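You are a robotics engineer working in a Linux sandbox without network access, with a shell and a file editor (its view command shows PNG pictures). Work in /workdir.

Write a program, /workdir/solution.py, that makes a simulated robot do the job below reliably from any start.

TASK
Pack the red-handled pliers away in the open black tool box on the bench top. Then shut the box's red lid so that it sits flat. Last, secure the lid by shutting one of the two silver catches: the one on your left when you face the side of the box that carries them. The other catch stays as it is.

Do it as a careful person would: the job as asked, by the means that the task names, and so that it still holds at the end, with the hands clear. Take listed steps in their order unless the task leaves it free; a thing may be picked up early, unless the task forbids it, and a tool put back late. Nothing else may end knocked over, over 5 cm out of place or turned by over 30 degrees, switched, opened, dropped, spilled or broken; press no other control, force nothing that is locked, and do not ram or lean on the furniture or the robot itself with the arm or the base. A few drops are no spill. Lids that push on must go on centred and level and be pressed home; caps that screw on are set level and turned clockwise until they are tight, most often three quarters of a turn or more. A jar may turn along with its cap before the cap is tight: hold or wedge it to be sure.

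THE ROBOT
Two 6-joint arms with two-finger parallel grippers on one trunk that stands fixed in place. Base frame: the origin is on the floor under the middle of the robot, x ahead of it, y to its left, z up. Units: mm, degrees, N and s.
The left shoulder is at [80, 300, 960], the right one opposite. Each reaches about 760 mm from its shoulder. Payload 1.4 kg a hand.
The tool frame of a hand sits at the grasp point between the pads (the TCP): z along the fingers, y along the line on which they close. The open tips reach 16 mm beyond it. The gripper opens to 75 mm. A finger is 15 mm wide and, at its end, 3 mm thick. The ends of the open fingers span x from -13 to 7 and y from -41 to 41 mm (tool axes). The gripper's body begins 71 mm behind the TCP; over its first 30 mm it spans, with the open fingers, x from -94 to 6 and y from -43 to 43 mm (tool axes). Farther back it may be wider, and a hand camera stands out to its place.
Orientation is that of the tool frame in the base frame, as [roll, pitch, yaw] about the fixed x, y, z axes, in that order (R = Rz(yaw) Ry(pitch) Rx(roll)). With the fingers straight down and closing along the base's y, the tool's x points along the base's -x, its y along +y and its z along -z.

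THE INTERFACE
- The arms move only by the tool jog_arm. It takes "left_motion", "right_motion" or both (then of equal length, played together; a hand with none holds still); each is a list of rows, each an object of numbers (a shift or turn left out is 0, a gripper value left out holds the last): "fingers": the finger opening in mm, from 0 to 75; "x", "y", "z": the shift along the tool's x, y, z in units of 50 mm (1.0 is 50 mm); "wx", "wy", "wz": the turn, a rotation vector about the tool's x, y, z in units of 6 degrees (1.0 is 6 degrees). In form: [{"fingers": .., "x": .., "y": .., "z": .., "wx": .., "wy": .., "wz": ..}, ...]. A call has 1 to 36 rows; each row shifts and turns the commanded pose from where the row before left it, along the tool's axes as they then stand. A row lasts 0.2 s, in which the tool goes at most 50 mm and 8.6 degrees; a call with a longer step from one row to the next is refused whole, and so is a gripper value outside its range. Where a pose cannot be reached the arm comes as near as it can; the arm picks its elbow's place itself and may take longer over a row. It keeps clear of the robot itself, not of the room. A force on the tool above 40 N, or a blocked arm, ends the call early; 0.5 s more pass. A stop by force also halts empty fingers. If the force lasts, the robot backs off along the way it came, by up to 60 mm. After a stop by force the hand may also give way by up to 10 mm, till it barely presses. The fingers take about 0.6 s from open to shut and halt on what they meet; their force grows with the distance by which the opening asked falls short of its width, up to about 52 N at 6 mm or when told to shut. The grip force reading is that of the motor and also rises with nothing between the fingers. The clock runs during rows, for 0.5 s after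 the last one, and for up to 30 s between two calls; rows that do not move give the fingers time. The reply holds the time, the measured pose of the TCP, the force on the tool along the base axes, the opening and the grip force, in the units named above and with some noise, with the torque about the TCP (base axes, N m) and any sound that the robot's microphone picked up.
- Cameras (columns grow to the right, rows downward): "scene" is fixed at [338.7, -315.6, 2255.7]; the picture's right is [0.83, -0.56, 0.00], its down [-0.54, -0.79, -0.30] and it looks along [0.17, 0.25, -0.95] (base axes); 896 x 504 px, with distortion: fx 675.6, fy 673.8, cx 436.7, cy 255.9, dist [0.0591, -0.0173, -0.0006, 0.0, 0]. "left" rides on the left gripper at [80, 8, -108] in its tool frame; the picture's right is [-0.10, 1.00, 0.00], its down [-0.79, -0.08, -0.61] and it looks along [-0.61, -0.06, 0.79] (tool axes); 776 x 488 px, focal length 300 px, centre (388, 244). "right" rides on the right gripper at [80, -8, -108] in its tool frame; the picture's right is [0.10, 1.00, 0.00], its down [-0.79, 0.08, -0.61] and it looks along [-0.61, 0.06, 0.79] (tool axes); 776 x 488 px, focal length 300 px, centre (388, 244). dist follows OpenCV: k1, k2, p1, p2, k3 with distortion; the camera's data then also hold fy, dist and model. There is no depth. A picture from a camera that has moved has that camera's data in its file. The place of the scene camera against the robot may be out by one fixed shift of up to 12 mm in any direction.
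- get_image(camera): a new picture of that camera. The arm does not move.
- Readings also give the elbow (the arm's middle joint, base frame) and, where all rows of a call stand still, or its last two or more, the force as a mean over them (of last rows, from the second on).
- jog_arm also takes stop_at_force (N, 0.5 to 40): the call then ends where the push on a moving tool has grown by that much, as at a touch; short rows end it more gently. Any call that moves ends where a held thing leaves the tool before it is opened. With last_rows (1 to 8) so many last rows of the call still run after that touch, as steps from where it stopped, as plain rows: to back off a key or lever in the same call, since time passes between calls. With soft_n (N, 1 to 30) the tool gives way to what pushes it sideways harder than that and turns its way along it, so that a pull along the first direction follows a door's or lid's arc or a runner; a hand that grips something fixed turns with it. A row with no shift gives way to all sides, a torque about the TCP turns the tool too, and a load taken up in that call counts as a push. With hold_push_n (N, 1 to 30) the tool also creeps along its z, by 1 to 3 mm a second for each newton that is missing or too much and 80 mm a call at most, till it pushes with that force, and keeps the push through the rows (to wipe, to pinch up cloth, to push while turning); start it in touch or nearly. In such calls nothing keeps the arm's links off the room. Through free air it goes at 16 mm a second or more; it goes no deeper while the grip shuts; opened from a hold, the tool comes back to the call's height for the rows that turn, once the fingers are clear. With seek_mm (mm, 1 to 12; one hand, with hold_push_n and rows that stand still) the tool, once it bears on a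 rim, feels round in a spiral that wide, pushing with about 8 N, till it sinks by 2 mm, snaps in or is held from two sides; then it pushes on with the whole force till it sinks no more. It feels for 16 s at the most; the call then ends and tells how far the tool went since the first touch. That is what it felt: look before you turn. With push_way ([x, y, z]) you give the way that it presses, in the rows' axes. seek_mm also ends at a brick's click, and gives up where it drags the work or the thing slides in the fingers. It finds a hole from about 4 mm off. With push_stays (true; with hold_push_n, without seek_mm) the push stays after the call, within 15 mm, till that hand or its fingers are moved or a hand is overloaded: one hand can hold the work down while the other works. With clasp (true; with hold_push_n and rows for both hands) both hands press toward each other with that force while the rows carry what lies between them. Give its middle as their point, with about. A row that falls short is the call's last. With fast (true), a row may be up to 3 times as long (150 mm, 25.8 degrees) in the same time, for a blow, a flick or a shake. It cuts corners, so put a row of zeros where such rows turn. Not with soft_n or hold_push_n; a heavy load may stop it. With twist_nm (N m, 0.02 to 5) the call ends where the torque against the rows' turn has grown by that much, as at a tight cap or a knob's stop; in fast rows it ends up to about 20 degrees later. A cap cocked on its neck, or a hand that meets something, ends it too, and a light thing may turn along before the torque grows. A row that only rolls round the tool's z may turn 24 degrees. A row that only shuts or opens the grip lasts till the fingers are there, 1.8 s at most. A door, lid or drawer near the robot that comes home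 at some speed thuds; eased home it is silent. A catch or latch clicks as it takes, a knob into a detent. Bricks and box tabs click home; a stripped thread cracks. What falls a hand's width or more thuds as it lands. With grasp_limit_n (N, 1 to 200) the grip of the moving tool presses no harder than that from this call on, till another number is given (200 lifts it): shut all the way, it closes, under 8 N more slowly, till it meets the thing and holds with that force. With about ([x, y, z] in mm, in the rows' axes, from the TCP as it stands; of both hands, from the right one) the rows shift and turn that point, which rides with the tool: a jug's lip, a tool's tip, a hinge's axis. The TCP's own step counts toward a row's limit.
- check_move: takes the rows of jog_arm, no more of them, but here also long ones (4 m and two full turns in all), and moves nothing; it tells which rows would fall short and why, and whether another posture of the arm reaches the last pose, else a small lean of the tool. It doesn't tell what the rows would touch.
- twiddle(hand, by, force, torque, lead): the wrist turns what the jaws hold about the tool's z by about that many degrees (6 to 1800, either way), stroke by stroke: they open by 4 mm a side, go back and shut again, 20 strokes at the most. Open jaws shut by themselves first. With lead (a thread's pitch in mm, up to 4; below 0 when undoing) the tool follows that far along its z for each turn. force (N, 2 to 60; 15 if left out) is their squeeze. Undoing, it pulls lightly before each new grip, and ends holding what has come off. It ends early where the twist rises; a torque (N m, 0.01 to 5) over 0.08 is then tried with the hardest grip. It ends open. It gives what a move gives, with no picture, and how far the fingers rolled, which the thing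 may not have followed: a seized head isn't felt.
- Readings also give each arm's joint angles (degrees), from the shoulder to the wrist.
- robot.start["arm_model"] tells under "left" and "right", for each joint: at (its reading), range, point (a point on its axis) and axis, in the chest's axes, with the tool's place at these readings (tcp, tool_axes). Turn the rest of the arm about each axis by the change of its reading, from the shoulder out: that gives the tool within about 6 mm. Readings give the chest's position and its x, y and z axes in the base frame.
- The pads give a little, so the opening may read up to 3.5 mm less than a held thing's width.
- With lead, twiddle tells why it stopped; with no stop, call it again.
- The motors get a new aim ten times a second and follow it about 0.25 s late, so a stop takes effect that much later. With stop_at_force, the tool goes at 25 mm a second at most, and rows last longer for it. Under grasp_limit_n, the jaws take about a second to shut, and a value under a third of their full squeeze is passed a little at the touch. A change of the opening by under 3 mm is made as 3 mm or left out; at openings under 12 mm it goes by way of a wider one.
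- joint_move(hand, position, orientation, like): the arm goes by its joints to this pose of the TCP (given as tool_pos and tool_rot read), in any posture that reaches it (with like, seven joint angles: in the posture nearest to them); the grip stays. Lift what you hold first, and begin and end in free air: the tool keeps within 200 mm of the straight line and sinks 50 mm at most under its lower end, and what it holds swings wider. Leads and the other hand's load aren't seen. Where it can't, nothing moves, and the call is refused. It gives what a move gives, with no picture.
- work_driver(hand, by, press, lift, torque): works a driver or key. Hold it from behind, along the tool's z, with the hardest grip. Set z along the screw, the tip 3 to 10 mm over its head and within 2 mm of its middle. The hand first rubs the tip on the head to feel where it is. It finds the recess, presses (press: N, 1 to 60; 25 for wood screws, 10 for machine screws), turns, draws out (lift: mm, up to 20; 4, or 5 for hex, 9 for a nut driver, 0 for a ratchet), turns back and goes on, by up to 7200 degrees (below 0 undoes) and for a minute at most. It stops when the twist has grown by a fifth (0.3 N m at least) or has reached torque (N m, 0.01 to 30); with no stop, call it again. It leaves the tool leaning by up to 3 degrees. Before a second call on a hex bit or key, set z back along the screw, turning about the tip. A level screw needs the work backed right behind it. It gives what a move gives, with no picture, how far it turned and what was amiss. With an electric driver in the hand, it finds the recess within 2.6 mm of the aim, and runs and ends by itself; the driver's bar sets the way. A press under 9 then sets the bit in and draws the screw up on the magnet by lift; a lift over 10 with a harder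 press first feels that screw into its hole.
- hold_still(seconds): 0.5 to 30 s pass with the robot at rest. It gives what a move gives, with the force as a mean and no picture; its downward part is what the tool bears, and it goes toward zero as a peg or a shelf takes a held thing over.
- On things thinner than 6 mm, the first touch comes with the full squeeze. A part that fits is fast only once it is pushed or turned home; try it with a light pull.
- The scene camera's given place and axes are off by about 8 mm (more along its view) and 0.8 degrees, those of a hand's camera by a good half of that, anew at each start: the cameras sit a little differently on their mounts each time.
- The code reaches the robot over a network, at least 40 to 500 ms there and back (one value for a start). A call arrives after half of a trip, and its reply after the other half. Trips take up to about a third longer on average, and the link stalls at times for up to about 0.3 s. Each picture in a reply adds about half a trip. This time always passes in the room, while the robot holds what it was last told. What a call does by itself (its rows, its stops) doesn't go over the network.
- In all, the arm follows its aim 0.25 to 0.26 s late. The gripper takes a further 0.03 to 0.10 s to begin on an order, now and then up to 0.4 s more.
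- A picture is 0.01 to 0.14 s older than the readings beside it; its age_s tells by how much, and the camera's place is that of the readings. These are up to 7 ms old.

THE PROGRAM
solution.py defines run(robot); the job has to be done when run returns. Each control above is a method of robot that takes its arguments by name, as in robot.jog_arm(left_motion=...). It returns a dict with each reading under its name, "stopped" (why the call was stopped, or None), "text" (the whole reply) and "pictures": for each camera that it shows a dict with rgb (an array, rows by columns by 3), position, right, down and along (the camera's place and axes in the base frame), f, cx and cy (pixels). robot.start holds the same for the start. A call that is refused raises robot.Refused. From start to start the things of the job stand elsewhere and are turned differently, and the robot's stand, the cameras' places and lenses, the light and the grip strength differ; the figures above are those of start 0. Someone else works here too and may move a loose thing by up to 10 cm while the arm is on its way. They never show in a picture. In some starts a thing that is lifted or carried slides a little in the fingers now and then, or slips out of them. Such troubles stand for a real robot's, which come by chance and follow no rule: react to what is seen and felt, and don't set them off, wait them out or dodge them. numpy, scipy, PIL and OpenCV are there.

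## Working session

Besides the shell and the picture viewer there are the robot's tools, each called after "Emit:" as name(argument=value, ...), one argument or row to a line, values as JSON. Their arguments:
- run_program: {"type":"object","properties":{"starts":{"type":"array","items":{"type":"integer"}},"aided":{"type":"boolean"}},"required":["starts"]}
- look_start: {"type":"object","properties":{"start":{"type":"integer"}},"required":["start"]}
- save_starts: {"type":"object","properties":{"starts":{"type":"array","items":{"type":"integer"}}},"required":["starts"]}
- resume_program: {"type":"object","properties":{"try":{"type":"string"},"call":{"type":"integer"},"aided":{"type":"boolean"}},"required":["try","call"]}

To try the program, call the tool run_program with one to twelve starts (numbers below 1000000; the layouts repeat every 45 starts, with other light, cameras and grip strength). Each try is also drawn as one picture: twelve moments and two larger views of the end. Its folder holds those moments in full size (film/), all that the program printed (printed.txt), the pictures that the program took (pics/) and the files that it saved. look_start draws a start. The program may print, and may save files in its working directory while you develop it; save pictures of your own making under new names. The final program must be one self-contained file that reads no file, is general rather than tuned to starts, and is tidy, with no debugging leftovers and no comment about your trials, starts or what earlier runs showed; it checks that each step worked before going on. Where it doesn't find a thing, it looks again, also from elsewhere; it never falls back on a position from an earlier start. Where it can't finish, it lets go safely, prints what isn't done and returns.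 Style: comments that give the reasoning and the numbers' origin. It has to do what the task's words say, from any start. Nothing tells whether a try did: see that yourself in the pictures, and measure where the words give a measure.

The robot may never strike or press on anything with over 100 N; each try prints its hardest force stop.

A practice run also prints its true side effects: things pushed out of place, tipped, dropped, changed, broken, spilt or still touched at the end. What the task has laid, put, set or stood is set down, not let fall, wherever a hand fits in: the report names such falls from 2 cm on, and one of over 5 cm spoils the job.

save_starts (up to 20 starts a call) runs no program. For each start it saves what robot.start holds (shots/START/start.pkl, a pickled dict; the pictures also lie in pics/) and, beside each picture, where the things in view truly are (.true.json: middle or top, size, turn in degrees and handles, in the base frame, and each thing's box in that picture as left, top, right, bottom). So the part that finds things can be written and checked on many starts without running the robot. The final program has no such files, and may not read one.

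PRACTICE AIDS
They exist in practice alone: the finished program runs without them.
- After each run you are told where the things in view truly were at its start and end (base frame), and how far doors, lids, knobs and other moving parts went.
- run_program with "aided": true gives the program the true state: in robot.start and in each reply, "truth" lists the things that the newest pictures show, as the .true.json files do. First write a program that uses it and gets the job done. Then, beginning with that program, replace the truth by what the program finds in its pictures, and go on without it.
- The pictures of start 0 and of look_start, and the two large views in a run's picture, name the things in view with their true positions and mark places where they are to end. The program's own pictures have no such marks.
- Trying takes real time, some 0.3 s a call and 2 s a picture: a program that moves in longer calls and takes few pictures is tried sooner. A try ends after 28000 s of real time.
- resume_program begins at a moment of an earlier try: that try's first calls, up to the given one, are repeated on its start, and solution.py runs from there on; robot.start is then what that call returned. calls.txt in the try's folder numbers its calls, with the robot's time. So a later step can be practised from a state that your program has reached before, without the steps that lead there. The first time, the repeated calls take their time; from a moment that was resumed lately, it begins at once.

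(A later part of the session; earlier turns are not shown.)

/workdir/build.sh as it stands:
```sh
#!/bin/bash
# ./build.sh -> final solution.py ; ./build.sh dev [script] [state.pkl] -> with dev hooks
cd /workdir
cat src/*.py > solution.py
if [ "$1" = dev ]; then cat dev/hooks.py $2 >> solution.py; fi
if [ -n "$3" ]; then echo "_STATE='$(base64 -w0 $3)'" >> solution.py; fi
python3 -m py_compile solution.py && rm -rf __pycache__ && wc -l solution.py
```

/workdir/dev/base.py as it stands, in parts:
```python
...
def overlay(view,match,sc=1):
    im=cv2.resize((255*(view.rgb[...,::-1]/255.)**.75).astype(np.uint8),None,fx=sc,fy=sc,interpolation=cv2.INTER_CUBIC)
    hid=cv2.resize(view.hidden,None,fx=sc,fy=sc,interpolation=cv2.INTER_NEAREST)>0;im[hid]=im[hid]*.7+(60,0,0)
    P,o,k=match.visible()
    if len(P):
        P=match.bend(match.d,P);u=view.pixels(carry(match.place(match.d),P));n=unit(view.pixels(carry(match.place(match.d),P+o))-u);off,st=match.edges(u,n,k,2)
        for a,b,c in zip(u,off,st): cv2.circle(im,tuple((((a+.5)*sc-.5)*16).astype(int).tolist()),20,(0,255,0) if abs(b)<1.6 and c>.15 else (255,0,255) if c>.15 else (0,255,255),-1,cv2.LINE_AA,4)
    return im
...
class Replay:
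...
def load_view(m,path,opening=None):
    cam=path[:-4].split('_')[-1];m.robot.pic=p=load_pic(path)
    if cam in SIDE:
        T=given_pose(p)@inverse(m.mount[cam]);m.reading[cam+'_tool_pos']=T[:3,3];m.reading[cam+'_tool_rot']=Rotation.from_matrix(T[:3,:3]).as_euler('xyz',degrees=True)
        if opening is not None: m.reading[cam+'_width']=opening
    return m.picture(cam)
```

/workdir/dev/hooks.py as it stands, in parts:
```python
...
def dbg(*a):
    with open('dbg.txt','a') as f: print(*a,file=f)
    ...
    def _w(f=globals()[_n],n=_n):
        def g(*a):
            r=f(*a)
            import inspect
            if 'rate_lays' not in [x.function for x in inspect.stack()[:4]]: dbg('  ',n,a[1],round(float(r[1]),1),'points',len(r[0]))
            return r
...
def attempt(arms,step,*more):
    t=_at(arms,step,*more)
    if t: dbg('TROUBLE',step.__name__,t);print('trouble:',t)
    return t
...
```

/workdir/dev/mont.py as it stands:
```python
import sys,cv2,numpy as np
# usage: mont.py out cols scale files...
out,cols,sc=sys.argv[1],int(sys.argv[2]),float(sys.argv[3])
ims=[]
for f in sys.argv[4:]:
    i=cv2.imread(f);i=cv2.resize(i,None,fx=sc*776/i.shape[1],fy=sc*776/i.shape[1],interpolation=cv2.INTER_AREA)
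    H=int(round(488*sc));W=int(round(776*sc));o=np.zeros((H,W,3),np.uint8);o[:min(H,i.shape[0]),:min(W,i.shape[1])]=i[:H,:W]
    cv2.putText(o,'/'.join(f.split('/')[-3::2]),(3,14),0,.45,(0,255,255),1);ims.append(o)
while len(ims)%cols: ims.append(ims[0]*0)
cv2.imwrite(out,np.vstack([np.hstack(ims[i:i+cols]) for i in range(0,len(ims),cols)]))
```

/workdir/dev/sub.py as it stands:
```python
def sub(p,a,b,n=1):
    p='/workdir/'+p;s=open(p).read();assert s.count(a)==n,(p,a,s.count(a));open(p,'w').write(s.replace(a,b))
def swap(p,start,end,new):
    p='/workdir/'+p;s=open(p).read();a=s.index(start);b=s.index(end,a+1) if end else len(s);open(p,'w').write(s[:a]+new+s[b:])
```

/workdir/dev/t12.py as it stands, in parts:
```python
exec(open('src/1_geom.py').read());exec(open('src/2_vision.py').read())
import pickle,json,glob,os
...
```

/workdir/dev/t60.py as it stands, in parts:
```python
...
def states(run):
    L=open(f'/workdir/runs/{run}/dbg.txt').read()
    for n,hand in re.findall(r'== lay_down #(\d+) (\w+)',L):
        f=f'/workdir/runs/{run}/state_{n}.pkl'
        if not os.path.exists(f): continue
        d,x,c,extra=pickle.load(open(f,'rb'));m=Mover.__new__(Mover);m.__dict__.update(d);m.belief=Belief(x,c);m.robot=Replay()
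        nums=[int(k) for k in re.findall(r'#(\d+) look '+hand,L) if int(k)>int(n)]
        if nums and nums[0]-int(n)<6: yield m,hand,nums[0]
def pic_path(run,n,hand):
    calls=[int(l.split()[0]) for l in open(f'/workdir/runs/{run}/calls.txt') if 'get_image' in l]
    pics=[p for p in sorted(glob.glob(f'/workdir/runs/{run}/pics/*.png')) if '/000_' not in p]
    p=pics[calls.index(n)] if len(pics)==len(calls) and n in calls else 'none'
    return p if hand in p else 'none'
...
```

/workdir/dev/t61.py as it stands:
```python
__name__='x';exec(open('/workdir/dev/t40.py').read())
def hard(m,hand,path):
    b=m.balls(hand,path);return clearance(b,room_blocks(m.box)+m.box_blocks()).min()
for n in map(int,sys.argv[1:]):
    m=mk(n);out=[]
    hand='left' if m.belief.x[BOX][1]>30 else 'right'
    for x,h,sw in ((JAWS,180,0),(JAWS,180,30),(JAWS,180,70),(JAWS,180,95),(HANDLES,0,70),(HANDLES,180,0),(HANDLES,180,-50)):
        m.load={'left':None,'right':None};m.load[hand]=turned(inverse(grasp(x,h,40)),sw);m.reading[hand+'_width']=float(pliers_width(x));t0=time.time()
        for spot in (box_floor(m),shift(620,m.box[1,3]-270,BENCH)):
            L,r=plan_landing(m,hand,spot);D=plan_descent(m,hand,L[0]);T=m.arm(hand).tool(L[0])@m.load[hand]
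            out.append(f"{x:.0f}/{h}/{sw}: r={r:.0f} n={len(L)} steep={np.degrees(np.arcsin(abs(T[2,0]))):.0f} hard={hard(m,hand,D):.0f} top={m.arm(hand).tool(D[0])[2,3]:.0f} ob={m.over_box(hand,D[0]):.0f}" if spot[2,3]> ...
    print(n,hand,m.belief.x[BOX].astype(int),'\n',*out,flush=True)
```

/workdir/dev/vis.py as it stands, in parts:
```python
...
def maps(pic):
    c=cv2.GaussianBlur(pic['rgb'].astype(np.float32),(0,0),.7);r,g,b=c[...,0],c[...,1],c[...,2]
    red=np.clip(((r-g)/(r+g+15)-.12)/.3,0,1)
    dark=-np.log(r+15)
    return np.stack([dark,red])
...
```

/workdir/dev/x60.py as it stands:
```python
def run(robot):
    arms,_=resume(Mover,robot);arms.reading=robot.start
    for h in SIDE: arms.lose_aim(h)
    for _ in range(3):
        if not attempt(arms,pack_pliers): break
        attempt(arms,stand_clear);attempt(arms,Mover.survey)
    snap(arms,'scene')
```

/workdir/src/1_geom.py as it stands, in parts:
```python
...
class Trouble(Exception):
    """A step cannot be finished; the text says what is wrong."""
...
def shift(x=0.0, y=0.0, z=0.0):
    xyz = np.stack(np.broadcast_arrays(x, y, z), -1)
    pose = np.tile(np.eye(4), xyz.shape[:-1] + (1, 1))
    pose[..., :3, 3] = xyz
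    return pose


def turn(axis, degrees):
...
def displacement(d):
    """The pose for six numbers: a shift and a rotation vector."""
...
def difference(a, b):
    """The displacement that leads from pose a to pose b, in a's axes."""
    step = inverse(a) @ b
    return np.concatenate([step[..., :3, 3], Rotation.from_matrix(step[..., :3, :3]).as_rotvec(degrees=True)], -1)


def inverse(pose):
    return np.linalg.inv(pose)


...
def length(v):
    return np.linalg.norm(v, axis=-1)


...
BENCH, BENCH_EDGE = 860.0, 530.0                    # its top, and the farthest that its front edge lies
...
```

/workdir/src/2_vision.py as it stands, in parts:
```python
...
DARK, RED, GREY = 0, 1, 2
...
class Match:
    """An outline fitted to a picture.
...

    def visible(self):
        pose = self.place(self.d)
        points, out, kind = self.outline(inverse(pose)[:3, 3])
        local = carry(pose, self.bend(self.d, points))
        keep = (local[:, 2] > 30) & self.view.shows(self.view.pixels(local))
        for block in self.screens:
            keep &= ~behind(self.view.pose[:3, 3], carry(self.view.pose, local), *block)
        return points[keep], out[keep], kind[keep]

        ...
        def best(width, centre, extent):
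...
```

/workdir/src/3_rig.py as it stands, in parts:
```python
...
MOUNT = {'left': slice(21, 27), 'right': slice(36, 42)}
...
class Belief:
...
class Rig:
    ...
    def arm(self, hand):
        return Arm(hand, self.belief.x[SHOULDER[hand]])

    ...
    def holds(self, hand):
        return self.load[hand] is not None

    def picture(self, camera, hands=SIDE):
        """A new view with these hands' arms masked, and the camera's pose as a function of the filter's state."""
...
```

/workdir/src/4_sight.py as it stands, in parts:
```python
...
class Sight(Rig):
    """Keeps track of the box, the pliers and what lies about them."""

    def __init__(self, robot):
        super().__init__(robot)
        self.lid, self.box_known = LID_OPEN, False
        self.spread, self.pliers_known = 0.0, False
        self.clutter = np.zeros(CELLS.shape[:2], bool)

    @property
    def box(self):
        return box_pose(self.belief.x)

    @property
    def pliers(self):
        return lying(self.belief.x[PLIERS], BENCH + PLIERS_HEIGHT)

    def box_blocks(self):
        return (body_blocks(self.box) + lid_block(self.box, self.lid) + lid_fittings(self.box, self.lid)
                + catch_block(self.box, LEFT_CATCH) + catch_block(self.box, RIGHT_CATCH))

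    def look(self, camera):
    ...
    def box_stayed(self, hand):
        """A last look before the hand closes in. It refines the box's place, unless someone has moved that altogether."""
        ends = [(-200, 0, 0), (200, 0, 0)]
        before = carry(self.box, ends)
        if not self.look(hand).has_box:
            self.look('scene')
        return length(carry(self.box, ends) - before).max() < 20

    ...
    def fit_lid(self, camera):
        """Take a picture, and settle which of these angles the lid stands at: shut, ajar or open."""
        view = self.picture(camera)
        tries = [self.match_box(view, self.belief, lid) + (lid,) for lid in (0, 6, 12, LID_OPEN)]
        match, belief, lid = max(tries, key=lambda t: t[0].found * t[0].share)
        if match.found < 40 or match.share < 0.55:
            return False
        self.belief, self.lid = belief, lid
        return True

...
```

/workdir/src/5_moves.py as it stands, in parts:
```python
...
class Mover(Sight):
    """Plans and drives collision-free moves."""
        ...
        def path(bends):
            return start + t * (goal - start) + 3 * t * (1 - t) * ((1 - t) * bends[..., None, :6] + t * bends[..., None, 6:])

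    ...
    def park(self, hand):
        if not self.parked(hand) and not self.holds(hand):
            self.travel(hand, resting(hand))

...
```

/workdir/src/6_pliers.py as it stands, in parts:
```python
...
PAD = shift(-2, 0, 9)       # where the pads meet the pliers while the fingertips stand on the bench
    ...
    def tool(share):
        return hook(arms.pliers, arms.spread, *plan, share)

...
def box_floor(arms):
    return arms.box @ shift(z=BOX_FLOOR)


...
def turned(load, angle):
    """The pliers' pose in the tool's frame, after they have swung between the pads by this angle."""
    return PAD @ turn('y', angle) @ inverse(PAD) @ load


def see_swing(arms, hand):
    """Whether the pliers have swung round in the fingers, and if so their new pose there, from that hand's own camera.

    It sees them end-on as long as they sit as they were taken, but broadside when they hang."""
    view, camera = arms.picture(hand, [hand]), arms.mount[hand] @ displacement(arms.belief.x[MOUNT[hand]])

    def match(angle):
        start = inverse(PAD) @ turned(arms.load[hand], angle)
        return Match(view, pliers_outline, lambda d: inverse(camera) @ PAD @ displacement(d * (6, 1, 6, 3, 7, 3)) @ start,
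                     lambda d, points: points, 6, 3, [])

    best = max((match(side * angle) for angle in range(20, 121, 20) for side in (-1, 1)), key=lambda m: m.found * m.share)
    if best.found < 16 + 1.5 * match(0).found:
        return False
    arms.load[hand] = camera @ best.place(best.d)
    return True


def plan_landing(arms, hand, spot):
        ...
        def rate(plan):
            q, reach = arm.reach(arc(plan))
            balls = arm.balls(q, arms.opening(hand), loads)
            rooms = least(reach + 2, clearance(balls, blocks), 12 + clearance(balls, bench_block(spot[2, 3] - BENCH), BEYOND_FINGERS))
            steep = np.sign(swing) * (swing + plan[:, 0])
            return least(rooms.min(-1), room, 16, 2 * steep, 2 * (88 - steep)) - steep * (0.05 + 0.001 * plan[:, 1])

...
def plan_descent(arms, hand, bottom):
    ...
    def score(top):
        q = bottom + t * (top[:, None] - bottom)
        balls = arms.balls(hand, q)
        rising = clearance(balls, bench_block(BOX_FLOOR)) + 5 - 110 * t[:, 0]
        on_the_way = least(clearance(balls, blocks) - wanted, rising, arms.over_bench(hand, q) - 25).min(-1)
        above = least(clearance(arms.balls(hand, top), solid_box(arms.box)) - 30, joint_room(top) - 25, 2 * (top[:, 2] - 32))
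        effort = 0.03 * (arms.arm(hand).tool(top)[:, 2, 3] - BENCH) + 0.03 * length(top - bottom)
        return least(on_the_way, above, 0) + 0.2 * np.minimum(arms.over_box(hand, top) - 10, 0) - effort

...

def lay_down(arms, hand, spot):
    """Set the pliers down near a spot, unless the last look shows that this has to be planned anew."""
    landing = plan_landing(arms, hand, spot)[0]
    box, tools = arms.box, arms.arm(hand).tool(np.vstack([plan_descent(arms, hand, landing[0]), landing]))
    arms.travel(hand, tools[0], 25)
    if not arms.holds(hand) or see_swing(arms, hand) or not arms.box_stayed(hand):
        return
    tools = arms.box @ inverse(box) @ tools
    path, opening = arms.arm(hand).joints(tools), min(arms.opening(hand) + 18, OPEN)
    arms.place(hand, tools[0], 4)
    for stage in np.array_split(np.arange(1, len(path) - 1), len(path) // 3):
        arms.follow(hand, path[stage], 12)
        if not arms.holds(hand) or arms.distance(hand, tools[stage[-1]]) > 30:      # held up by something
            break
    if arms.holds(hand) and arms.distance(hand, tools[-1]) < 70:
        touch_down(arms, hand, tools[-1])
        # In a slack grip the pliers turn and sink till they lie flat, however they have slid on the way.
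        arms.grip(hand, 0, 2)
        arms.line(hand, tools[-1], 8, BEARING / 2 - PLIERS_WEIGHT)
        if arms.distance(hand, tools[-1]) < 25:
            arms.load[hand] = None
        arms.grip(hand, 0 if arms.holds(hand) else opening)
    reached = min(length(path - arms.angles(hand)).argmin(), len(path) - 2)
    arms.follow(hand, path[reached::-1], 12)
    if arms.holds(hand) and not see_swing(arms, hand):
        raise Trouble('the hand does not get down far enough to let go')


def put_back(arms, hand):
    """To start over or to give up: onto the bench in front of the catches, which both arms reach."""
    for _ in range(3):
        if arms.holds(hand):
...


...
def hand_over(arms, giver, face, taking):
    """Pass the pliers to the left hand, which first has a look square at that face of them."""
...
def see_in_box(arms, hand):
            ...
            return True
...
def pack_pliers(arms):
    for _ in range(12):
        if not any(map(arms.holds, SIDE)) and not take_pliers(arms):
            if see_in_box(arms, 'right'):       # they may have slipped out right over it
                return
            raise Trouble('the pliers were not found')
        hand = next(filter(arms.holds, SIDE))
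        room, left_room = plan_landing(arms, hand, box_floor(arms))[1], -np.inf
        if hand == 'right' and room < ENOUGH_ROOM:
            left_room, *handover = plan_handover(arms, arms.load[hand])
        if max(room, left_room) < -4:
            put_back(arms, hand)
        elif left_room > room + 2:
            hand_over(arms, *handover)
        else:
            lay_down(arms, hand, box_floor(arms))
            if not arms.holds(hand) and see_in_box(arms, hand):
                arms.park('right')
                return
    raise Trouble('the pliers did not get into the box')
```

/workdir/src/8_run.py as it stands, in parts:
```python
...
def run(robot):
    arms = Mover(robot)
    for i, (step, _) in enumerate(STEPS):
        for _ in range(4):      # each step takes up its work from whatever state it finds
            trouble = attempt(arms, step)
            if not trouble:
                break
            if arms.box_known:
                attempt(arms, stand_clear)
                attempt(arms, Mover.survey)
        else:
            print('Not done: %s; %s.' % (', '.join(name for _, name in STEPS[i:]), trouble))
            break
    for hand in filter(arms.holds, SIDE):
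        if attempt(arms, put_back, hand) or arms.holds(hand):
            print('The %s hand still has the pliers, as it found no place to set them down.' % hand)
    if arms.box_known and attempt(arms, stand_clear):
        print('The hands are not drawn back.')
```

View /tmp/m.png

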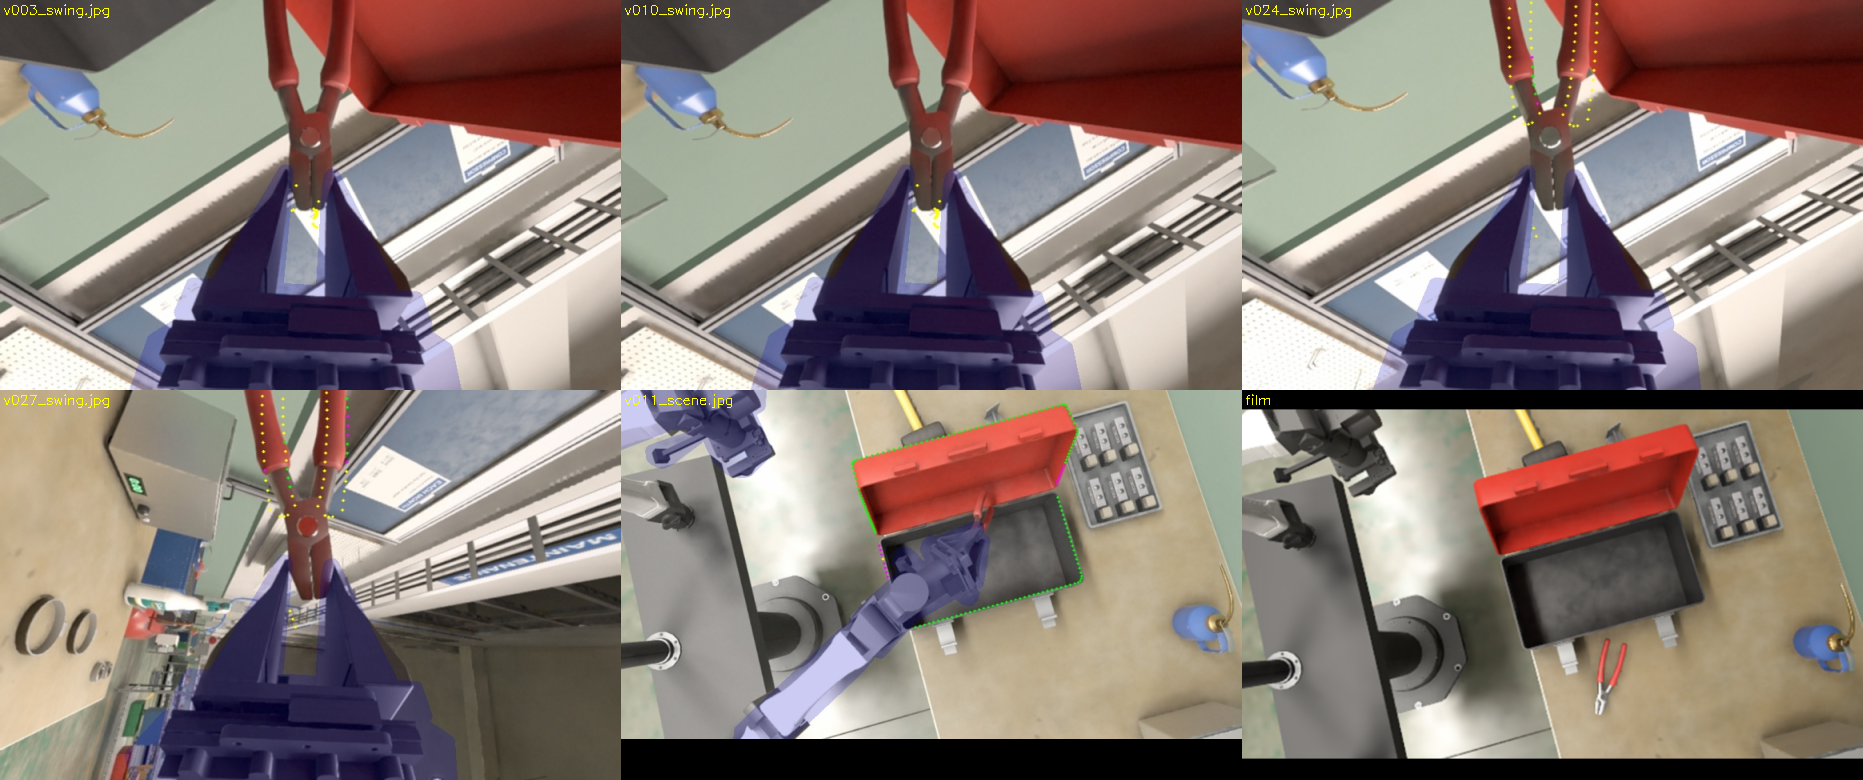

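```bash
cd /workdir && cat > dev/t62.py <<'EOF'
__name__='x';exec(open('/workdir/dev/t60.py').read())
def cases(run):
    L=open(f'/workdir/runs/{run}/dbg.txt').read()
    for m,hand,n in states(run): yield m,hand,pic_path(run,n,hand),n
def extra():
    d,x,c,e=pickle.load(open('/workdir/runs/044_start60/state_0.pkl','rb'))
    for p in sorted(glob.glob('/workdir/runs/044_start60/pics/*right.png')):
        m=Mover.__new__(Mover);m.__dict__.update(pickle.loads(pickle.dumps(d)));m.belief=Belief(x,c);m.robot=Replay();yield m,'right',p,int(os.path.basename(p)[:3])
def test(run,m,hand,p,n):
    if not os.path.exists(p) or m.load[hand] is None: return
    load_view(m,p);ms=[];M0=Match.__init__;L=m.load[hand];t0=time.time()
    def mi(s,*a): M0(s,*a);ms.append(s)
    Match.__init__=mi;ok=see_swing(m,hand);Match.__init__=M0
    b=max(ms[:-1],key=lambda m:m.found*m.share);cam=m.mount[hand]@displacement(m.belief.x[MOUNT[hand]]);B=cam@b.place(b.d);H=inverse(L)@PAD
    print(run,n,hand[0],round(H[0,3]),'away' if (H[0,0]<0)==(H[0,3]<0) else 'towd',ok,'best',int(b.found),b.seen,'as is',int(ms[-1].found),ms[-1].seen,'turn',difference(L,B)[3:],'pad',(inverse(B)@PAD)[:3,3],round(time.time()-t0,1),flush=True)
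    cv2.imwrite(f'/tmp/own/{run}_{n}.jpg',overlay(b.view,b))
for r in sys.argv[1:]:
    if r=='044':
        for c in extra(): test('044',*c)
    else:
        for run in sorted(map(os.path.basename,glob.glob(f'/workdir/runs/{r}*'))):
            for c in cases(run): test(run,*c)
EOF
python3 - <<'EOF'
exec(open('/workdir/dev/sub.py').read())
swap('src/6_pliers.py',"    def match(angle):","    best = max(",'''    def match(angle):
        def place(d):       # the pads leave them free to turn and to slide lengthwise, and little else
            slid = turned(arms.load[hand], angle + 7 * d[..., 0]) @ shift(12 * d[..., 1], d[..., 2], 3 * d[..., 3])
            return inverse(camera) @ PAD @ turn('x', 2 * d[..., 4]) @ turn('z', 2 * d[..., 5]) @ inverse(PAD) @ slid

        return Match(view, pliers_outline, place, lambda d, points: points, 6, 3, [])

''')
sub('src/6_pliers.py',"""        effort = 0.03 * (arms.arm(hand).tool(top)[:, 2, 3] - BENCH) + 0.03 * length(top - bottom)
""","""        step = difference(arms.arm(hand).tool(bottom), arms.arm(hand).tool(top))
        effort = 0.03 * length(step[:, :3]) + 0.15 * length(step[:, 3:])
""")
EOF
(python3 dev/t62.py 038 040 > /tmp/a.txt 2>&1 &) ; python3 dev/t62.py 044 042; sleep 5; cat /tmp/a.txt
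```

```text
044 55 r 58 away False best 9 37 as is 0 23 turn [   1.7 -123.5   -1. ] pad [69.6 -0.3  0.5] 0.9
044 56 r 58 away False best 11 78 as is 0 23 turn [  0.4 -60.5  -0.7] pad [59.1 -0.1  0.1] 0.8
044 63 r 58 away False best 10 51 as is 0 23 turn [   2.4 -103.5   -2. ] pad [59.9 -0.5  0.5] 0.9
044 66 r 58 away True best 17 46 as is 0 23 turn [ -4.8 151.3   3.7] pad [88.5 -1.3  1.1] 0.9
044 67 r 58 away True best 18 45 as is 0 23 turn [ -4.8 149.6   3.7] pad [91.2 -1.3  1.5] 0.9
044 76 r 58 away False best 10 33 as is 0 23 turn [  -0.  -120.2    0. ] pad [73.4 -0.   0. ] 0.9
044 79 r 58 away False best 7 33 as is 0 23 turn [  -0.2 -119.9    0.1] pad [69.6  0.  -0. ] 0.9
044 82 r 58 away True best 24 40 as is 5 26 turn [ -4.4 105.8   3.8] pad [84.2 -2.5  2.1] 0.9
044 83 r 58 away False best 23 40 as is 5 26 turn [   5.1 -127.3   -4.5] pad [71.  -1.2  1.1] 0.9
044 94 r 58 away False best 20 44 as is 5 24 turn [  5.8 -95.2  -3.7] pad [80.4 -1.1 -0.5] 0.9
042_start45 35 r 58 away False best 11 26 as is 12 27 turn [ 0.2  6.4 -1.3] pad [56.8 -0.2  1.3] 0.9
042_start46 60 l 55 away False best 12 22 as is 12 24 turn [-0.3 12.9  2.1] pad [57.5  0.3 -2.1] 1.0
042_start48 58 l 55 away True best 54 78 as is 0 23 turn [   0.2 -158.7    0.2] pad [53.9 -0.2  0.8] 0.9
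042_start48 65 l 55 away True best 51 75 as is 0 22 turn [   0.6 -178.7   -1.6] pad [60.5 -0.3  1.9] 1.0
042_start48 73 l 55 away True best 36 52 as is 0 22 turn [ -0.2 150.1   0.2] pad [80.1 -0.1 -1.5] 0.9
042_start48 80 l 55 away True best 26 41 as is 0 22 turn [ -1.8 124.4   1.3] pad [79.8 -0.6 -3.7] 0.9
042_start49 47 r -46 away False best 31 76 as is 35 77 turn [ 0.9  8.  -0.2] pad [-42.2  -0.7  -0.8] 1.4
042_start50 54 l 55 away False best 14 24 as is 9 23 turn [ -0.1 -26.3  -0.7] pad [52.8  0.  -5.1] 0.9
042_start51 67 l -29 away False best 40 78 as is 39 78 turn [-0.2 -2.8 -0.5] pad [-27.7   0.2  -1.1] 1.5
042_start52 74 l -29 away False best 47 79 as is 46 79 turn [ 0.2 -4.9  0.1] pad [-27.3  -0.    2.5] 1.4
042_start56 46 r 58 away False best 19 30 as is 19 30 turn [ 0.2 -1.1 -1.2] pad [61.1 -0.3  1.3] 0.8
042_start60 37 r 58 away True best 33 52 as is 0 25 turn [ -2.6 178.7   1.5] pad [101.1  -1.    2.8] 0.9
042_start60 50 r 58 away True best 52 84 as is 0 22 turn [   5.1 -152.    -6.6] pad [83.9 -0.9  5.4] 0.8
042_start70 69 l 55 away False best 7 22 as is 7 22 turn [  0.  -18.7   0.1] pad [55.9  0.  -3.2] 0.9
038_start0 56 l -29 away False best 25 71 as is 25 74 turn [0.3 5.8 1.5] pad [-32.    0.1  -3.7] 1.5
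038_start11 60 l -29 away False best 43 78 as is 49 78 turn [ 0.1 -3.5 -0.2] pad [-29.4  -0.   -1.3] 1.5
038_start17 68 l 55 away False best 16 25 as is 20 25 turn [-0.4 -2.1 -0.2] pad [51.2 -0.  -0.8] 1.0
038_start19 62 l -35 towd False best 14 75 as is 8 76 turn [ -0.2 -17.5   0.1] pad [-34.3  -0.1  -1.4] 1.5
038_start2 69 r -46 away False best 39 79 as is 38 79 turn [ 0.1 -1.   0.3] pad [-49.    0.3   3.9] 1.5
038_start20 85 r -46 away False best 30 77 as is 28 76 turn [-0.7 -0.5  0.2] pad [-45.    0.3   4. ] 1.5
038_start24 49 r 58 away False best 30 39 as is 25 39 turn [-0.  -0.2  2.3] pad [57.3  0.4  1.4] 0.8
038_start3 67 l 55 away False best 7 21 as is 14 22 turn [  0.2 -10.   -1.1] pad [56.  -0.2 -4.7] 0.9
038_start4 60 r -46 away False best 26 79 as is 28 78 turn [-0.2 -1.5 -0.3] pad [-43.   -0.3   3.1] 1.5
038_start6 61 l -35 towd False best 28 72 as is 27 72 turn [ 0.1  7.9 -0.6] pad [-28.9  -0.    0.2] 1.4
038_start9 35 r -46 towd False best 26 65 as is 28 64 turn [0.6 4.2 0.3] pad [-36.3  -0.7  -1.4] 1.4
040_start45 55 r -26 towd False best 25 76 as is 23 72 turn [0.  2.2 1.5] pad [-10.6  -0.2   1.4] 1.4
040_start47 46 r -26 away False best 41 81 as is 38 81 turn [-0.2  0.6 -0.6] pad [-26.5   0.2   4.5] 1.5
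040_start56 64 l -29 away False best 13 75 as is 19 68 turn [-0.5 -4.6  0.4] pad [-31.2   0.4  -3.7] 1.5
040_start59 78 l -29 away False best 27 75 as is 26 75 turn [ 0.1 -3.5 -0.7] pad [-36.9   0.3  -2.7] 1.4
040_start60 44 r 58 away True best 26 72 as is 0 24 turn [  0.8 -71.1  -4.6] pad [63.6 -0.5 -4.2] 0.9
040_start60 54 r 58 away True best 24 67 as is 0 24 turn [  0.6 -58.5  -3.1] pad [61.6 -0.4 -1.6] 0.9
040_start60 61 r 58 away True best 25 49 as is 0 23 turn [ -0.  -49.7  -2.2] pad [59.2 -0.1  1.8] 0.9
040_start60 72 r 58 away True best 19 42 as is 0 24 turn [ -0.3 -49.8  -0.8] pad [58.4 -0.1 -2.3] 0.8
040_start60 80 r 58 away True best 38 75 as is 0 24 turn [  1.5 -72.8  -3.6] pad [66.2 -0.2 -0.4] 0.8
040_start65 36 r -46 away False best 36 78 as is 35 79 turn [-0.2 -0.3  0.2] pad [-44.9   0.1   4.1] 1.3
040_start66 50 l -35 towd False best 15 61 as is 15 63 turn [ -0.1 -17.3  -0.1] pad [-35.2   0.   -3.1] 1.3
040_start69 65 r 58 away False best 15 24 as is 12 24 turn [ 0.2 -0.1 -1.2] pad [60.7 -0.3  1.2] 0.7
```

```bash
cd /workdir && python3 - <<'EOF'
exec(open('/workdir/dev/sub.py').read())
sub('src/6_pliers.py',"""    view, camera = arms.picture(hand, [hand]), arms.mount[hand] @ displacement(arms.belief.x[MOUNT[hand]])
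""","""    view, load = arms.picture(hand, [hand]), arms.load[hand]
    camera = arms.mount[hand] @ displacement(arms.belief.x[MOUNT[hand]])
""")
sub('src/6_pliers.py',"slid = turned(arms.load[hand], angle","slid = turned(load, angle")
swap('src/6_pliers.py',"def lay_down(","    landing = plan_landing",'''def lay_down(arms, hand, spot):
    """Set the pliers down near a spot, unless a look shows that this has to be planned anew.

    False if the hand was held up on its way down and does not see why."""
''')
sub('src/6_pliers.py',"""or not arms.box_stayed(hand):
        return
    tools = arms.box""","""or not arms.box_stayed(hand):
        return True
    tools = arms.box""")
sub('src/6_pliers.py',"len(path) // 3):","len(path) // 2 - 1):")
sub('src/6_pliers.py',"tools[stage[-1]]) > 30:      # held up by something","tools[stage[-1]]) > 45:      # something bears it with 5 N")
sub('src/6_pliers.py',"""    if arms.holds(hand) and not see_swing(arms, hand):
        raise Trouble('the hand does not get down far enough to let go')
""","""    return not arms.holds(hand) or see_swing(arms, hand)
""")
sub('src/6_pliers.py',"""    for _ in range(3):
        if arms.holds(hand):
            lay_down(arms, hand, shift(620, arms.box[1, 3] - 270, BENCH))
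""","""    for _ in range(4):
        lay_down(arms, hand, shift(620, arms.box[1, 3] - 270, BENCH))
        if not arms.holds(hand):
            return
    raise Trouble('the hand does not get down far enough to let go')
""")
swap('src/6_pliers.py',"        if max(room, left_room) < -4:","    raise Trouble('the pliers did not get into",'''        if left_room > max(room + 2, 0):
            hand_over(arms, *handover)
        elif room < 0 or not lay_down(arms, hand, box_floor(arms)):
            put_back(arms, hand)
        elif not arms.holds(hand) and see_in_box(arms, hand):
            arms.park('right')
            return
''')
sub('src/6_pliers.py',"steep * (0.05 + 0.001 * plan[:, 1])","steep * (0.12 + 0.0005 * plan[:, 1])")
sub('src/8_run.py',"if attempt(arms, put_back, hand) or arms.holds(hand):","if attempt(arms, put_back, hand) and arms.holds(hand):")
sub('dev/hooks.py',"dbg('  ',n,a[1],round(float(r[1]),1),'points',len(r[0]))","dbg('  ',n,a[1],round(float(r[1]),1),'points',len(r[0]),'steep',round(np.degrees(np.arcsin(abs((a[0].arm(a[1]).tool(r[0][0])@a[0].load[a[1]])[2,0])))),'tilt',[round(np.degrees(np.arccos(-T[2,2]))) for T in a[0].arm(a[1]).tool(r[0][[0,-1]])])")
EOF
python3 dev/t62.py 044; python3 dev/t61.py 15; ./build.sh dev dev/x60.py runs/042_start60/state_35.pkl
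```

```text
044 55 r 58 away False best 9 37 as is 0 23 turn [   1.7 -123.5   -1. ] pad [69.6 -0.3  0.5] 0.9
044 56 r 58 away False best 11 78 as is 0 23 turn [  0.4 -60.5  -0.7] pad [59.1 -0.1  0.1] 0.8
044 63 r 58 away False best 10 51 as is 0 23 turn [   2.4 -103.5   -2. ] pad [59.9 -0.5  0.5] 0.9
044 66 r 58 away True best 17 46 as is 0 23 turn [   3.3 -104.2   -2.5] pad [73.2 -0.7  0.6] 0.8
044 67 r 58 away True best 18 45 as is 0 23 turn [   3.3 -105.    -2.6] pad [74.6 -0.6  0.8] 0.8
044 76 r 58 away False best 10 33 as is 0 23 turn [  -0.  -120.2    0. ] pad [73.4 -0.   0. ] 0.8
044 79 r 58 away False best 7 33 as is 0 23 turn [  -0.2 -119.9    0.1] pad [69.6  0.  -0. ] 0.8
044 82 r 58 away True best 24 40 as is 5 26 turn [   5.2 -126.8   -4.5] pad [71.1 -1.2  1. ] 0.8
044 83 r 58 away False best 23 40 as is 5 26 turn [   5.1 -127.3   -4.5] pad [71.  -1.2  1.1] 0.9
044 94 r 58 away False best 20 44 as is 5 24 turn [  5.8 -95.2  -3.7] pad [80.4 -1.1 -0.5] 0.9
15 right [710  -2   0] 
 58/180/0: r=17 n=1 steep=4 hard=20 top=1173 ob=37   bench r=24 n=1 t=1.2
 58/180/30: r=15 n=1 steep=12 hard=25 top=1148 ob=11   bench r=22 n=1 t=1.1
 58/180/70: r=-5 n=7 steep=30 hard=9 top=1153 ob=17   bench r=14 n=7 t=1.8
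 58/180/95: r=-7 n=7 steep=40 hard=12 top=1164 ob=30   bench r=11 n=7 t=1.9
 -32/0/70: r=-7 n=7 steep=32 hard=0 top=1118 ob=10   bench r=14 n=7 t=1.9
 -32/180/0: r=19 n=1 steep=12 hard=22 top=1103 ob=10   bench r=24 n=1 t=1.2
 -32/180/-50: r=2 n=7 steep=51 hard=11 top=1111 ob=11   bench r=12 n=7 t=1.9

1932 solution.py
```

```bash
cd /tmp/own && python3 /workdir/dev/mont.py /tmp/m.png 2 1.0 044_82.jpg 044_94.jpg 044_66.jpg 044_55.jpg
```

```text
(no output)
```

View /tmp/m.png

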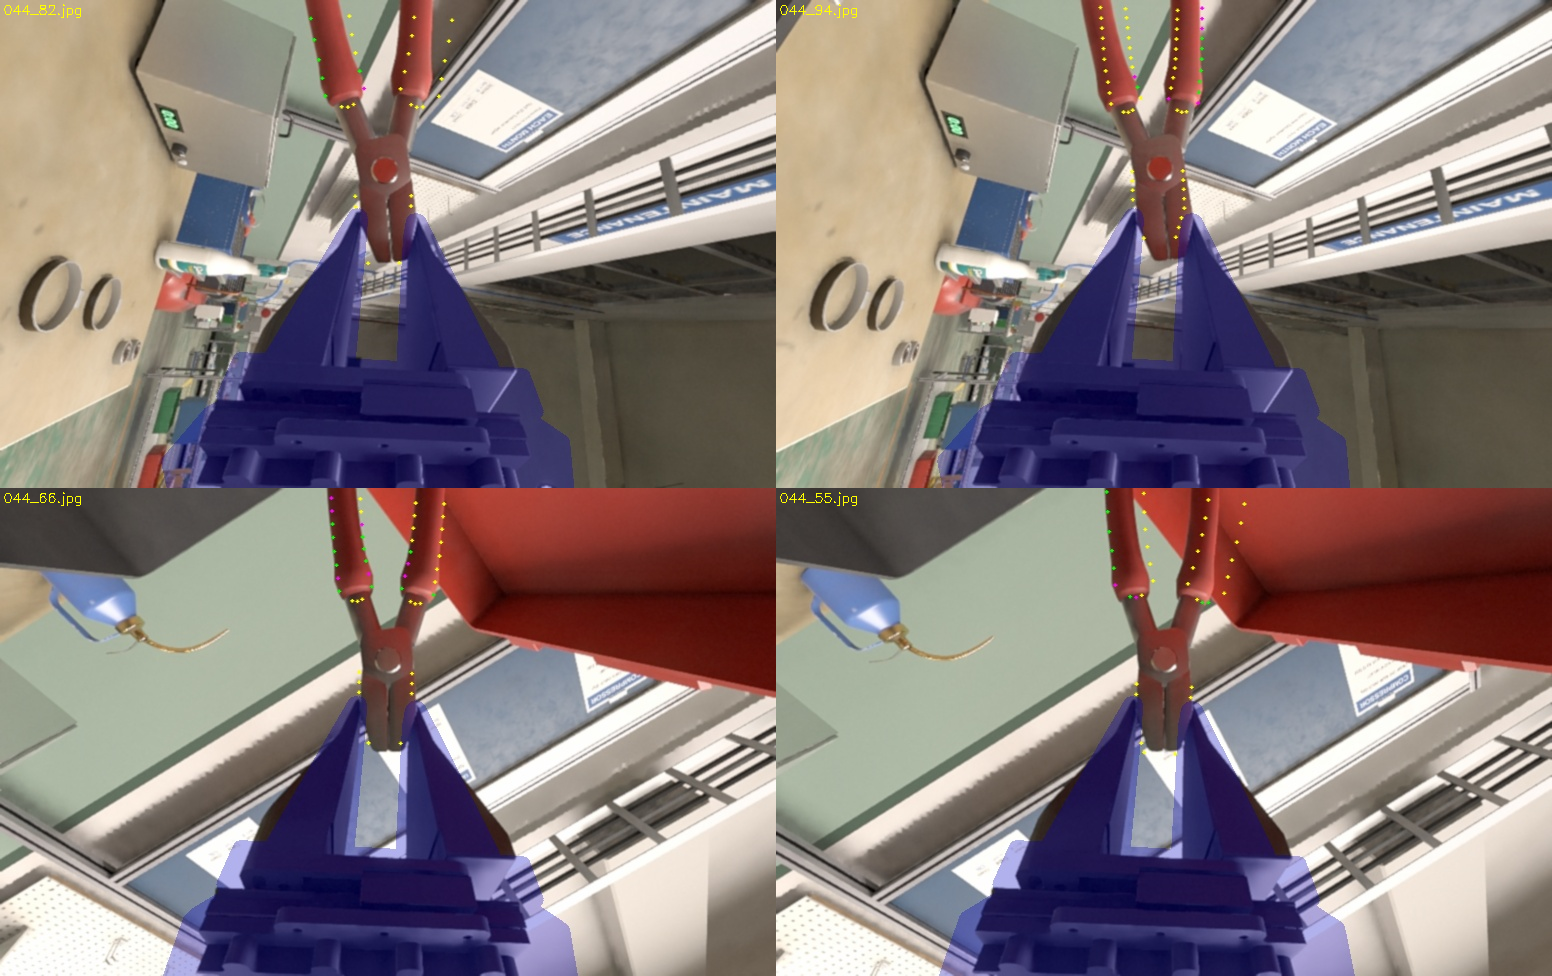

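```bash
cd /workdir && cat > dev/t63.py <<'EOF'
import sys;sys.argv=sys.argv[:1];exec(open('/workdir/dev/t62.py').read())
for m,hand,p,n in extra():
    if n not in (82,55): continue
    load_view(m,p);ms=[];M0=Match.__init__;L=m.load[hand]
    def mi(s,*a): M0(s,*a);ms.append(s)
    Match.__init__=mi;ok=see_swing(m,hand);Match.__init__=M0
    for t in ms[5:]: 
        print(n,int(t.found),t.seen,t.d)
    v=ms[0].view;cv2.imwrite(f'/tmp/own/red{n}.png',np.hstack([(v.maps[RED]*255).astype(np.uint8),v.hidden*200]))
EOF
python3 dev/t63.py; cd /tmp/own;  python3 /workdir/dev/mont.py /tmp/m.png 1 1.0 red82.png red55.png
```

```text
55 11 78 [ 0.  -0.2  0.1 -0.   0.3 -0.1]
55 0 0 [0. 0. 0. 0. 0. 0.]
55 11 78 [-1.3  0.3  0.3  0.3  1.2 -0.3]
55 0 0 [0. 0. 0. 0. 0. 0.]
55 7 51 [ 0.1  0.5  0.3 -0.   0.4 -0.5]
55 0 0 [0. 0. 0. 0. 0. 0.]
55 9 37 [ 0.5 -1.   0.3 -0.2  0.3 -0.7]
55 0 23 [0. 0. 0. 0. 0. 0.]
82 6 80 [-0.4  0.1  0.1  0.1  0.3 -0.1]
82 0 0 [0. 0. 0. 0. 0. 0.]
82 6 77 [-0.5  0.1  0.2  0.1  0.6 -0.2]
82 0 0 [0. 0. 0. 0. 0. 0.]
82 22 40 [-0.8 -2.1  0.7  0.2  1.  -1.6]
82 0 0 [0. 0. 0. 0. 0. 0.]
82 24 40 [ 1.  -1.1  1.2 -0.3  1.4 -2.4]
82 5 26 [ 1.3 -0.1  0.1 -0.2  0.2  0.1]
```

View /tmp/m.png

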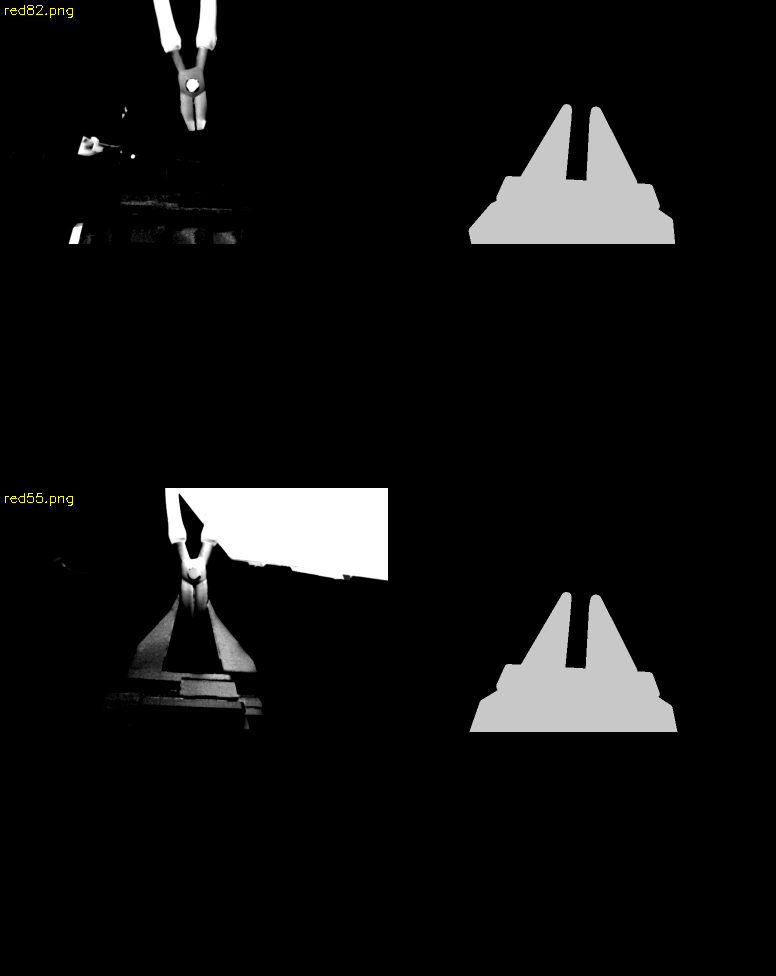

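```bash
cd /workdir && python3 - <<'EOF'
exec(open('/workdir/dev/sub.py').read())
sub('src/6_pliers.py',"turned(load, angle + 7 * d[..., 0]) @ shift(12 * d[..., 1], d[..., 2], 3 * d[..., 3])","turned(load, angle + 9 * d[..., 0]) @ shift(14 * d[..., 1], 1.5 * d[..., 2], 3 * d[..., 3])")
sub('src/6_pliers.py',"turn('x', 2 * d[..., 4]) @ turn('z', 2 * d[..., 5])","turn('x', 4 * d[..., 4]) @ turn('z', 4 * d[..., 5])")
EOF
(python3 dev/t62.py 038 040 > /tmp/a.txt 2>&1 &) ; python3 dev/t62.py 044 042 043; sleep 1; cat /tmp/a.txt | cut -c1-110
```

```text
044 55 r 58 away True best 18 82 as is 0 23 turn [  0.2 -35.2   1. ] pad [58.3 -0.1  0.7] 1.0
044 56 r 58 away True best 20 81 as is 0 23 turn [  0.1 -39.1   0.1] pad [68.3 -0.1  1.2] 0.9
044 63 r 58 away False best 15 80 as is 0 23 turn [  1.7 -67.7  -2.5] pad [61.6 -0.4  0.2] 0.9
044 66 r 58 away True best 18 44 as is 0 23 turn [   3.8 -106.3   -2.8] pad [74.7 -0.2  0.6] 0.9
044 67 r 58 away True best 19 44 as is 0 23 turn [   3.8 -106.2   -2.8] pad [74.8 -0.3  0.5] 0.9
044 76 r 58 away True best 17 38 as is 0 23 turn [   6.8 -110.3   -4.9] pad [76.6 -0.6  0.9] 0.9
044 79 r 58 away True best 19 38 as is 0 23 turn [   6.8 -111.5   -5. ] pad [76.4 -0.6  1. ] 0.9
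044 82 r 58 away True best 25 39 as is 4 24 turn [   8.  -112.3   -5.2] pad [76.4 -0.6  1. ] 0.9
044 83 r 58 away False best 26 39 as is 13 30 turn [   8.4 -115.3   -5. ] pad [75.8 -0.6 -0.3] 1.0
044 94 r 58 away True best 26 42 as is 3 25 turn [   8.8 -111.3   -5.4] pad [75.2 -0.7 -0.7] 1.0
042_start45 35 r 58 away False best 9 27 as is 11 24 turn [ 0.5  7.3 -2.8] pad [57.1 -0.2  0.7] 0.9
042_start46 60 l 55 away False best 15 38 as is 11 33 turn [ 0.9  0.8 -3.2] pad [54.1  0.  -2. ] 1.1
042_start48 58 l 55 away True best 56 78 as is 0 23 turn [ -0.  -78.8   0.1] pad [56.1 -0.3 -0.6] 1.0
042_start48 65 l 55 away True best 47 75 as is 0 22 turn [  0.2 -88.5  -1.1] pad [59.2 -0.1 -0.3] 1.0
042_start48 73 l 55 away True best 37 51 as is 0 22 turn [  -0.  -105.4   -0.3] pad [67.9 -0.2 -2.5] 1.0
042_start48 80 l 55 away True best 27 41 as is 0 22 turn [   1.9 -117.1   -1.3] pad [67.7 -0.1 -3.4] 1.0
042_start49 47 r -46 away False best 33 76 as is 35 77 turn [2.1 5.8 1.4] pad [-43.8  -1.    0.5] 1.4
042_start50 54 l 55 away False best 16 23 as is 10 23 turn [ -0.1 -20.1  -3.3] pad [55.6 -0.3 -3.9] 0.9
042_start51 67 l -29 away False best 41 77 as is 41 77 turn [-0.7 -2.5 -0.9] pad [-27.7   0.4  -0.8] 1.5
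042_start52 74 l -29 away False best 47 79 as is 45 79 turn [ 0.4 -4.6  0.3] pad [-27.3  -0.1   2.7] 1.5
042_start56 46 r 58 away False best 19 30 as is 18 30 turn [ 0.5 -1.4 -1.2] pad [60.7 -0.3  0.7] 0.9
042_start60 37 r 58 away True best 32 50 as is 0 40 turn [   2.3 -103.1   -2. ] pad [74.3 -0.1  0.3] 0.9
042_start60 50 r 58 away True best 53 82 as is 0 22 turn [  2.6 -78.1  -4.4] pad [66.6  0.3  1.1] 0.9
042_start70 69 l 55 away False best 10 23 as is 9 24 turn [0.6 0.7 0.6] pad [58.5  0.1 -4. ] 1.0
043_start15 40 r 58 away False best 29 37 as is 30 37 turn [ 1.2 -2.6 -2.3] pad [62.8 -0.5  1.7] 0.9
043_start3 54 l 55 away False best 17 23 as is 16 23 turn [ 0.7  1.7 -1.1] pad [58.2 -0.  -4.1] 0.9
043_start48 85 l 55 away False best 16 40 as is 8 30 turn [  0.1 -24.6  -6.3] pad [54.  -0.5 -4.9] 0.9
043_start59 78 l 61 towd False best 37 50 as is 30 49 turn [ 0.  -5.8 -2.6] pad [54.6 -0.2 -4.5] 0.9
043_start60 38 r 58 away False best 16 26 as is 17 26 turn [ 0.8  0.9 -0.7] pad [51.9  0.2  1.4] 0.9
043_start69 50 r 58 away False best 29 41 as is 28 42 turn [ 1.2 -3.2  0.2] pad [54.2 -0.1  1.6] 0.9
038_start0 56 l -29 away False best 31 75 as is 29 75 turn [-0.4 -4.3 -3. ] pad [-36.8   0.3  -2.7] 1.6
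038_start11 60 l -29 away False best 40 78 as is 46 78 turn [ 1.8 -2.3 -0. ] pad [-28.9  -0.1  -1.1] 1.6
038_start17 68 l 55 away False best 16 25 as is 20 25 turn [-1.  -2.6 -0.1] pad [51.8 -0.  -1.5] 1.1
038_start19 62 l -35 towd False best 21 61 as is 9 61 turn [ -0.2 -20.1  -0.7] pad [-28.6  -0.    0.1] 1.5
038_start2 69 r -46 away False best 39 79 as is 39 79 turn [ 0.3 -0.6  0.1] pad [-48.8   0.4   3.9] 1.6
038_start20 85 r -46 away False best 41 78 as is 40 78 turn [-2.5  0.1  1.6] pad [-44.1   0.    4.8] 1.6
038_start24 49 r 58 away False best 31 39 as is 27 40 turn [ 0.7 -0.6  2.3] pad [55.7  0.6  0.9] 0.9
038_start3 67 l 55 away False best 16 22 as is 14 22 turn [-1.  -1.7 -1.5] pad [50.3 -0.1 -1.5] 0.9
038_start4 60 r -46 away False best 31 79 as is 30 79 turn [ 0.7 -0.1  1.4] pad [-41.3  -0.8   3. ] 1.5
038_start6 61 l -35 towd False best 29 70 as is 26 72 turn [-1.1 -2.  -0.6] pad [-28.8  -0.8  -4.9] 1.5
038_start9 35 r -46 towd False best 30 64 as is 29 63 turn [-3.1 -5.1  2.5] pad [-45.    0.2   1.3] 1.4
040_start45 55 r -26 towd False best 35 72 as is 24 72 turn [-1.  -2.9  3.1] pad [-22.4  -1.1  -0.7] 1.4
040_start47 46 r -26 away False best 41 81 as is 39 81 turn [-2.3 -0.6  1. ] pad [-24.   -0.8   2.9] 1.4
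040_start56 64 l -29 away False best 18 67 as is 21 71 turn [-0.3  6.4  2.5] pad [-34.6  -0.5  -5.3] 1.4
040_start59 78 l -29 away False best 22 74 as is 29 75 turn [0.  5.3 2.4] pad [-29.    0.   -3.8] 1.4
040_start60 44 r 58 away True best 26 72 as is 0 24 turn [  0.4 -34.2  -2.3] pad [60.8 -0.2 -0.5] 0.9
040_start60 54 r 58 away True best 25 67 as is 0 24 turn [  0.4 -29.1  -1.6] pad [60.6 -0.1 -0.5] 0.9
040_start60 61 r 58 away True best 23 47 as is 0 23 turn [ -0.1 -25.   -1.2] pad [58.8  0.   0.7] 0.9
040_start60 72 r 58 away True best 19 43 as is 0 24 turn [ -0.2 -24.6  -0.6] pad [59.2  0.  -0.6] 0.9
040_start60 80 r 58 away True best 47 77 as is 0 24 turn [ -1.3 -36.7  -2.4] pad [67.1  0.3 -0.4] 0.8
040_start65 36 r -46 away False best 38 79 as is 31 79 turn [-1.6 -1.2  1.7] pad [-42.3  -0.1   3.6] 1.4
040_start66 50 l -35 towd False best 13 67 as is 14 61 turn [  0.4 -14.6  -0.5] pad [-36.1   0.2  -2.5] 1.4
040_start69 65 r 58 away False best 16 25 as is 14 25 turn [ 0.7 -1.7 -2.7] pad [57.1 -0.3  1. ] 0.7
040_start70 50 l 55 away False best 4 23 as is 9 27 turn [ 0.5 -0.9  0.4] pad [57.7  0.  -4. ] 0.9
```

```bash
cd /workdir && python3 - <<'EOF'
exec(open('/workdir/dev/sub.py').read())
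sub('src/6_pliers.py',"""    best = max((match(side * angle) for angle in range(20, 121, 20) for side in (-1, 1)), key=lambda m: m.found * m.share)
    if best.found < 16 + 1.5 * match(0).found:
""","""    best = max((match(side * angle) for angle in range(20, 121, 20) for side in (-1, 1)), key=lambda m: m.quality)
    if best.quality < 6 + 2 * match(0).quality:
""")
sub('src/2_vision.py',"""    def visible(self):""","""    @property
    def quality(self):
        return self.found * self.share

    def visible(self):""")
sub('src/4_sight.py',"key=lambda t: t[0].found * t[0].share)","key=lambda t: t[0].quality)")
EOF
./build.sh dev dev/x60.py runs/042_start60/state_35.pkl
```

```text
1936 solution.py
```

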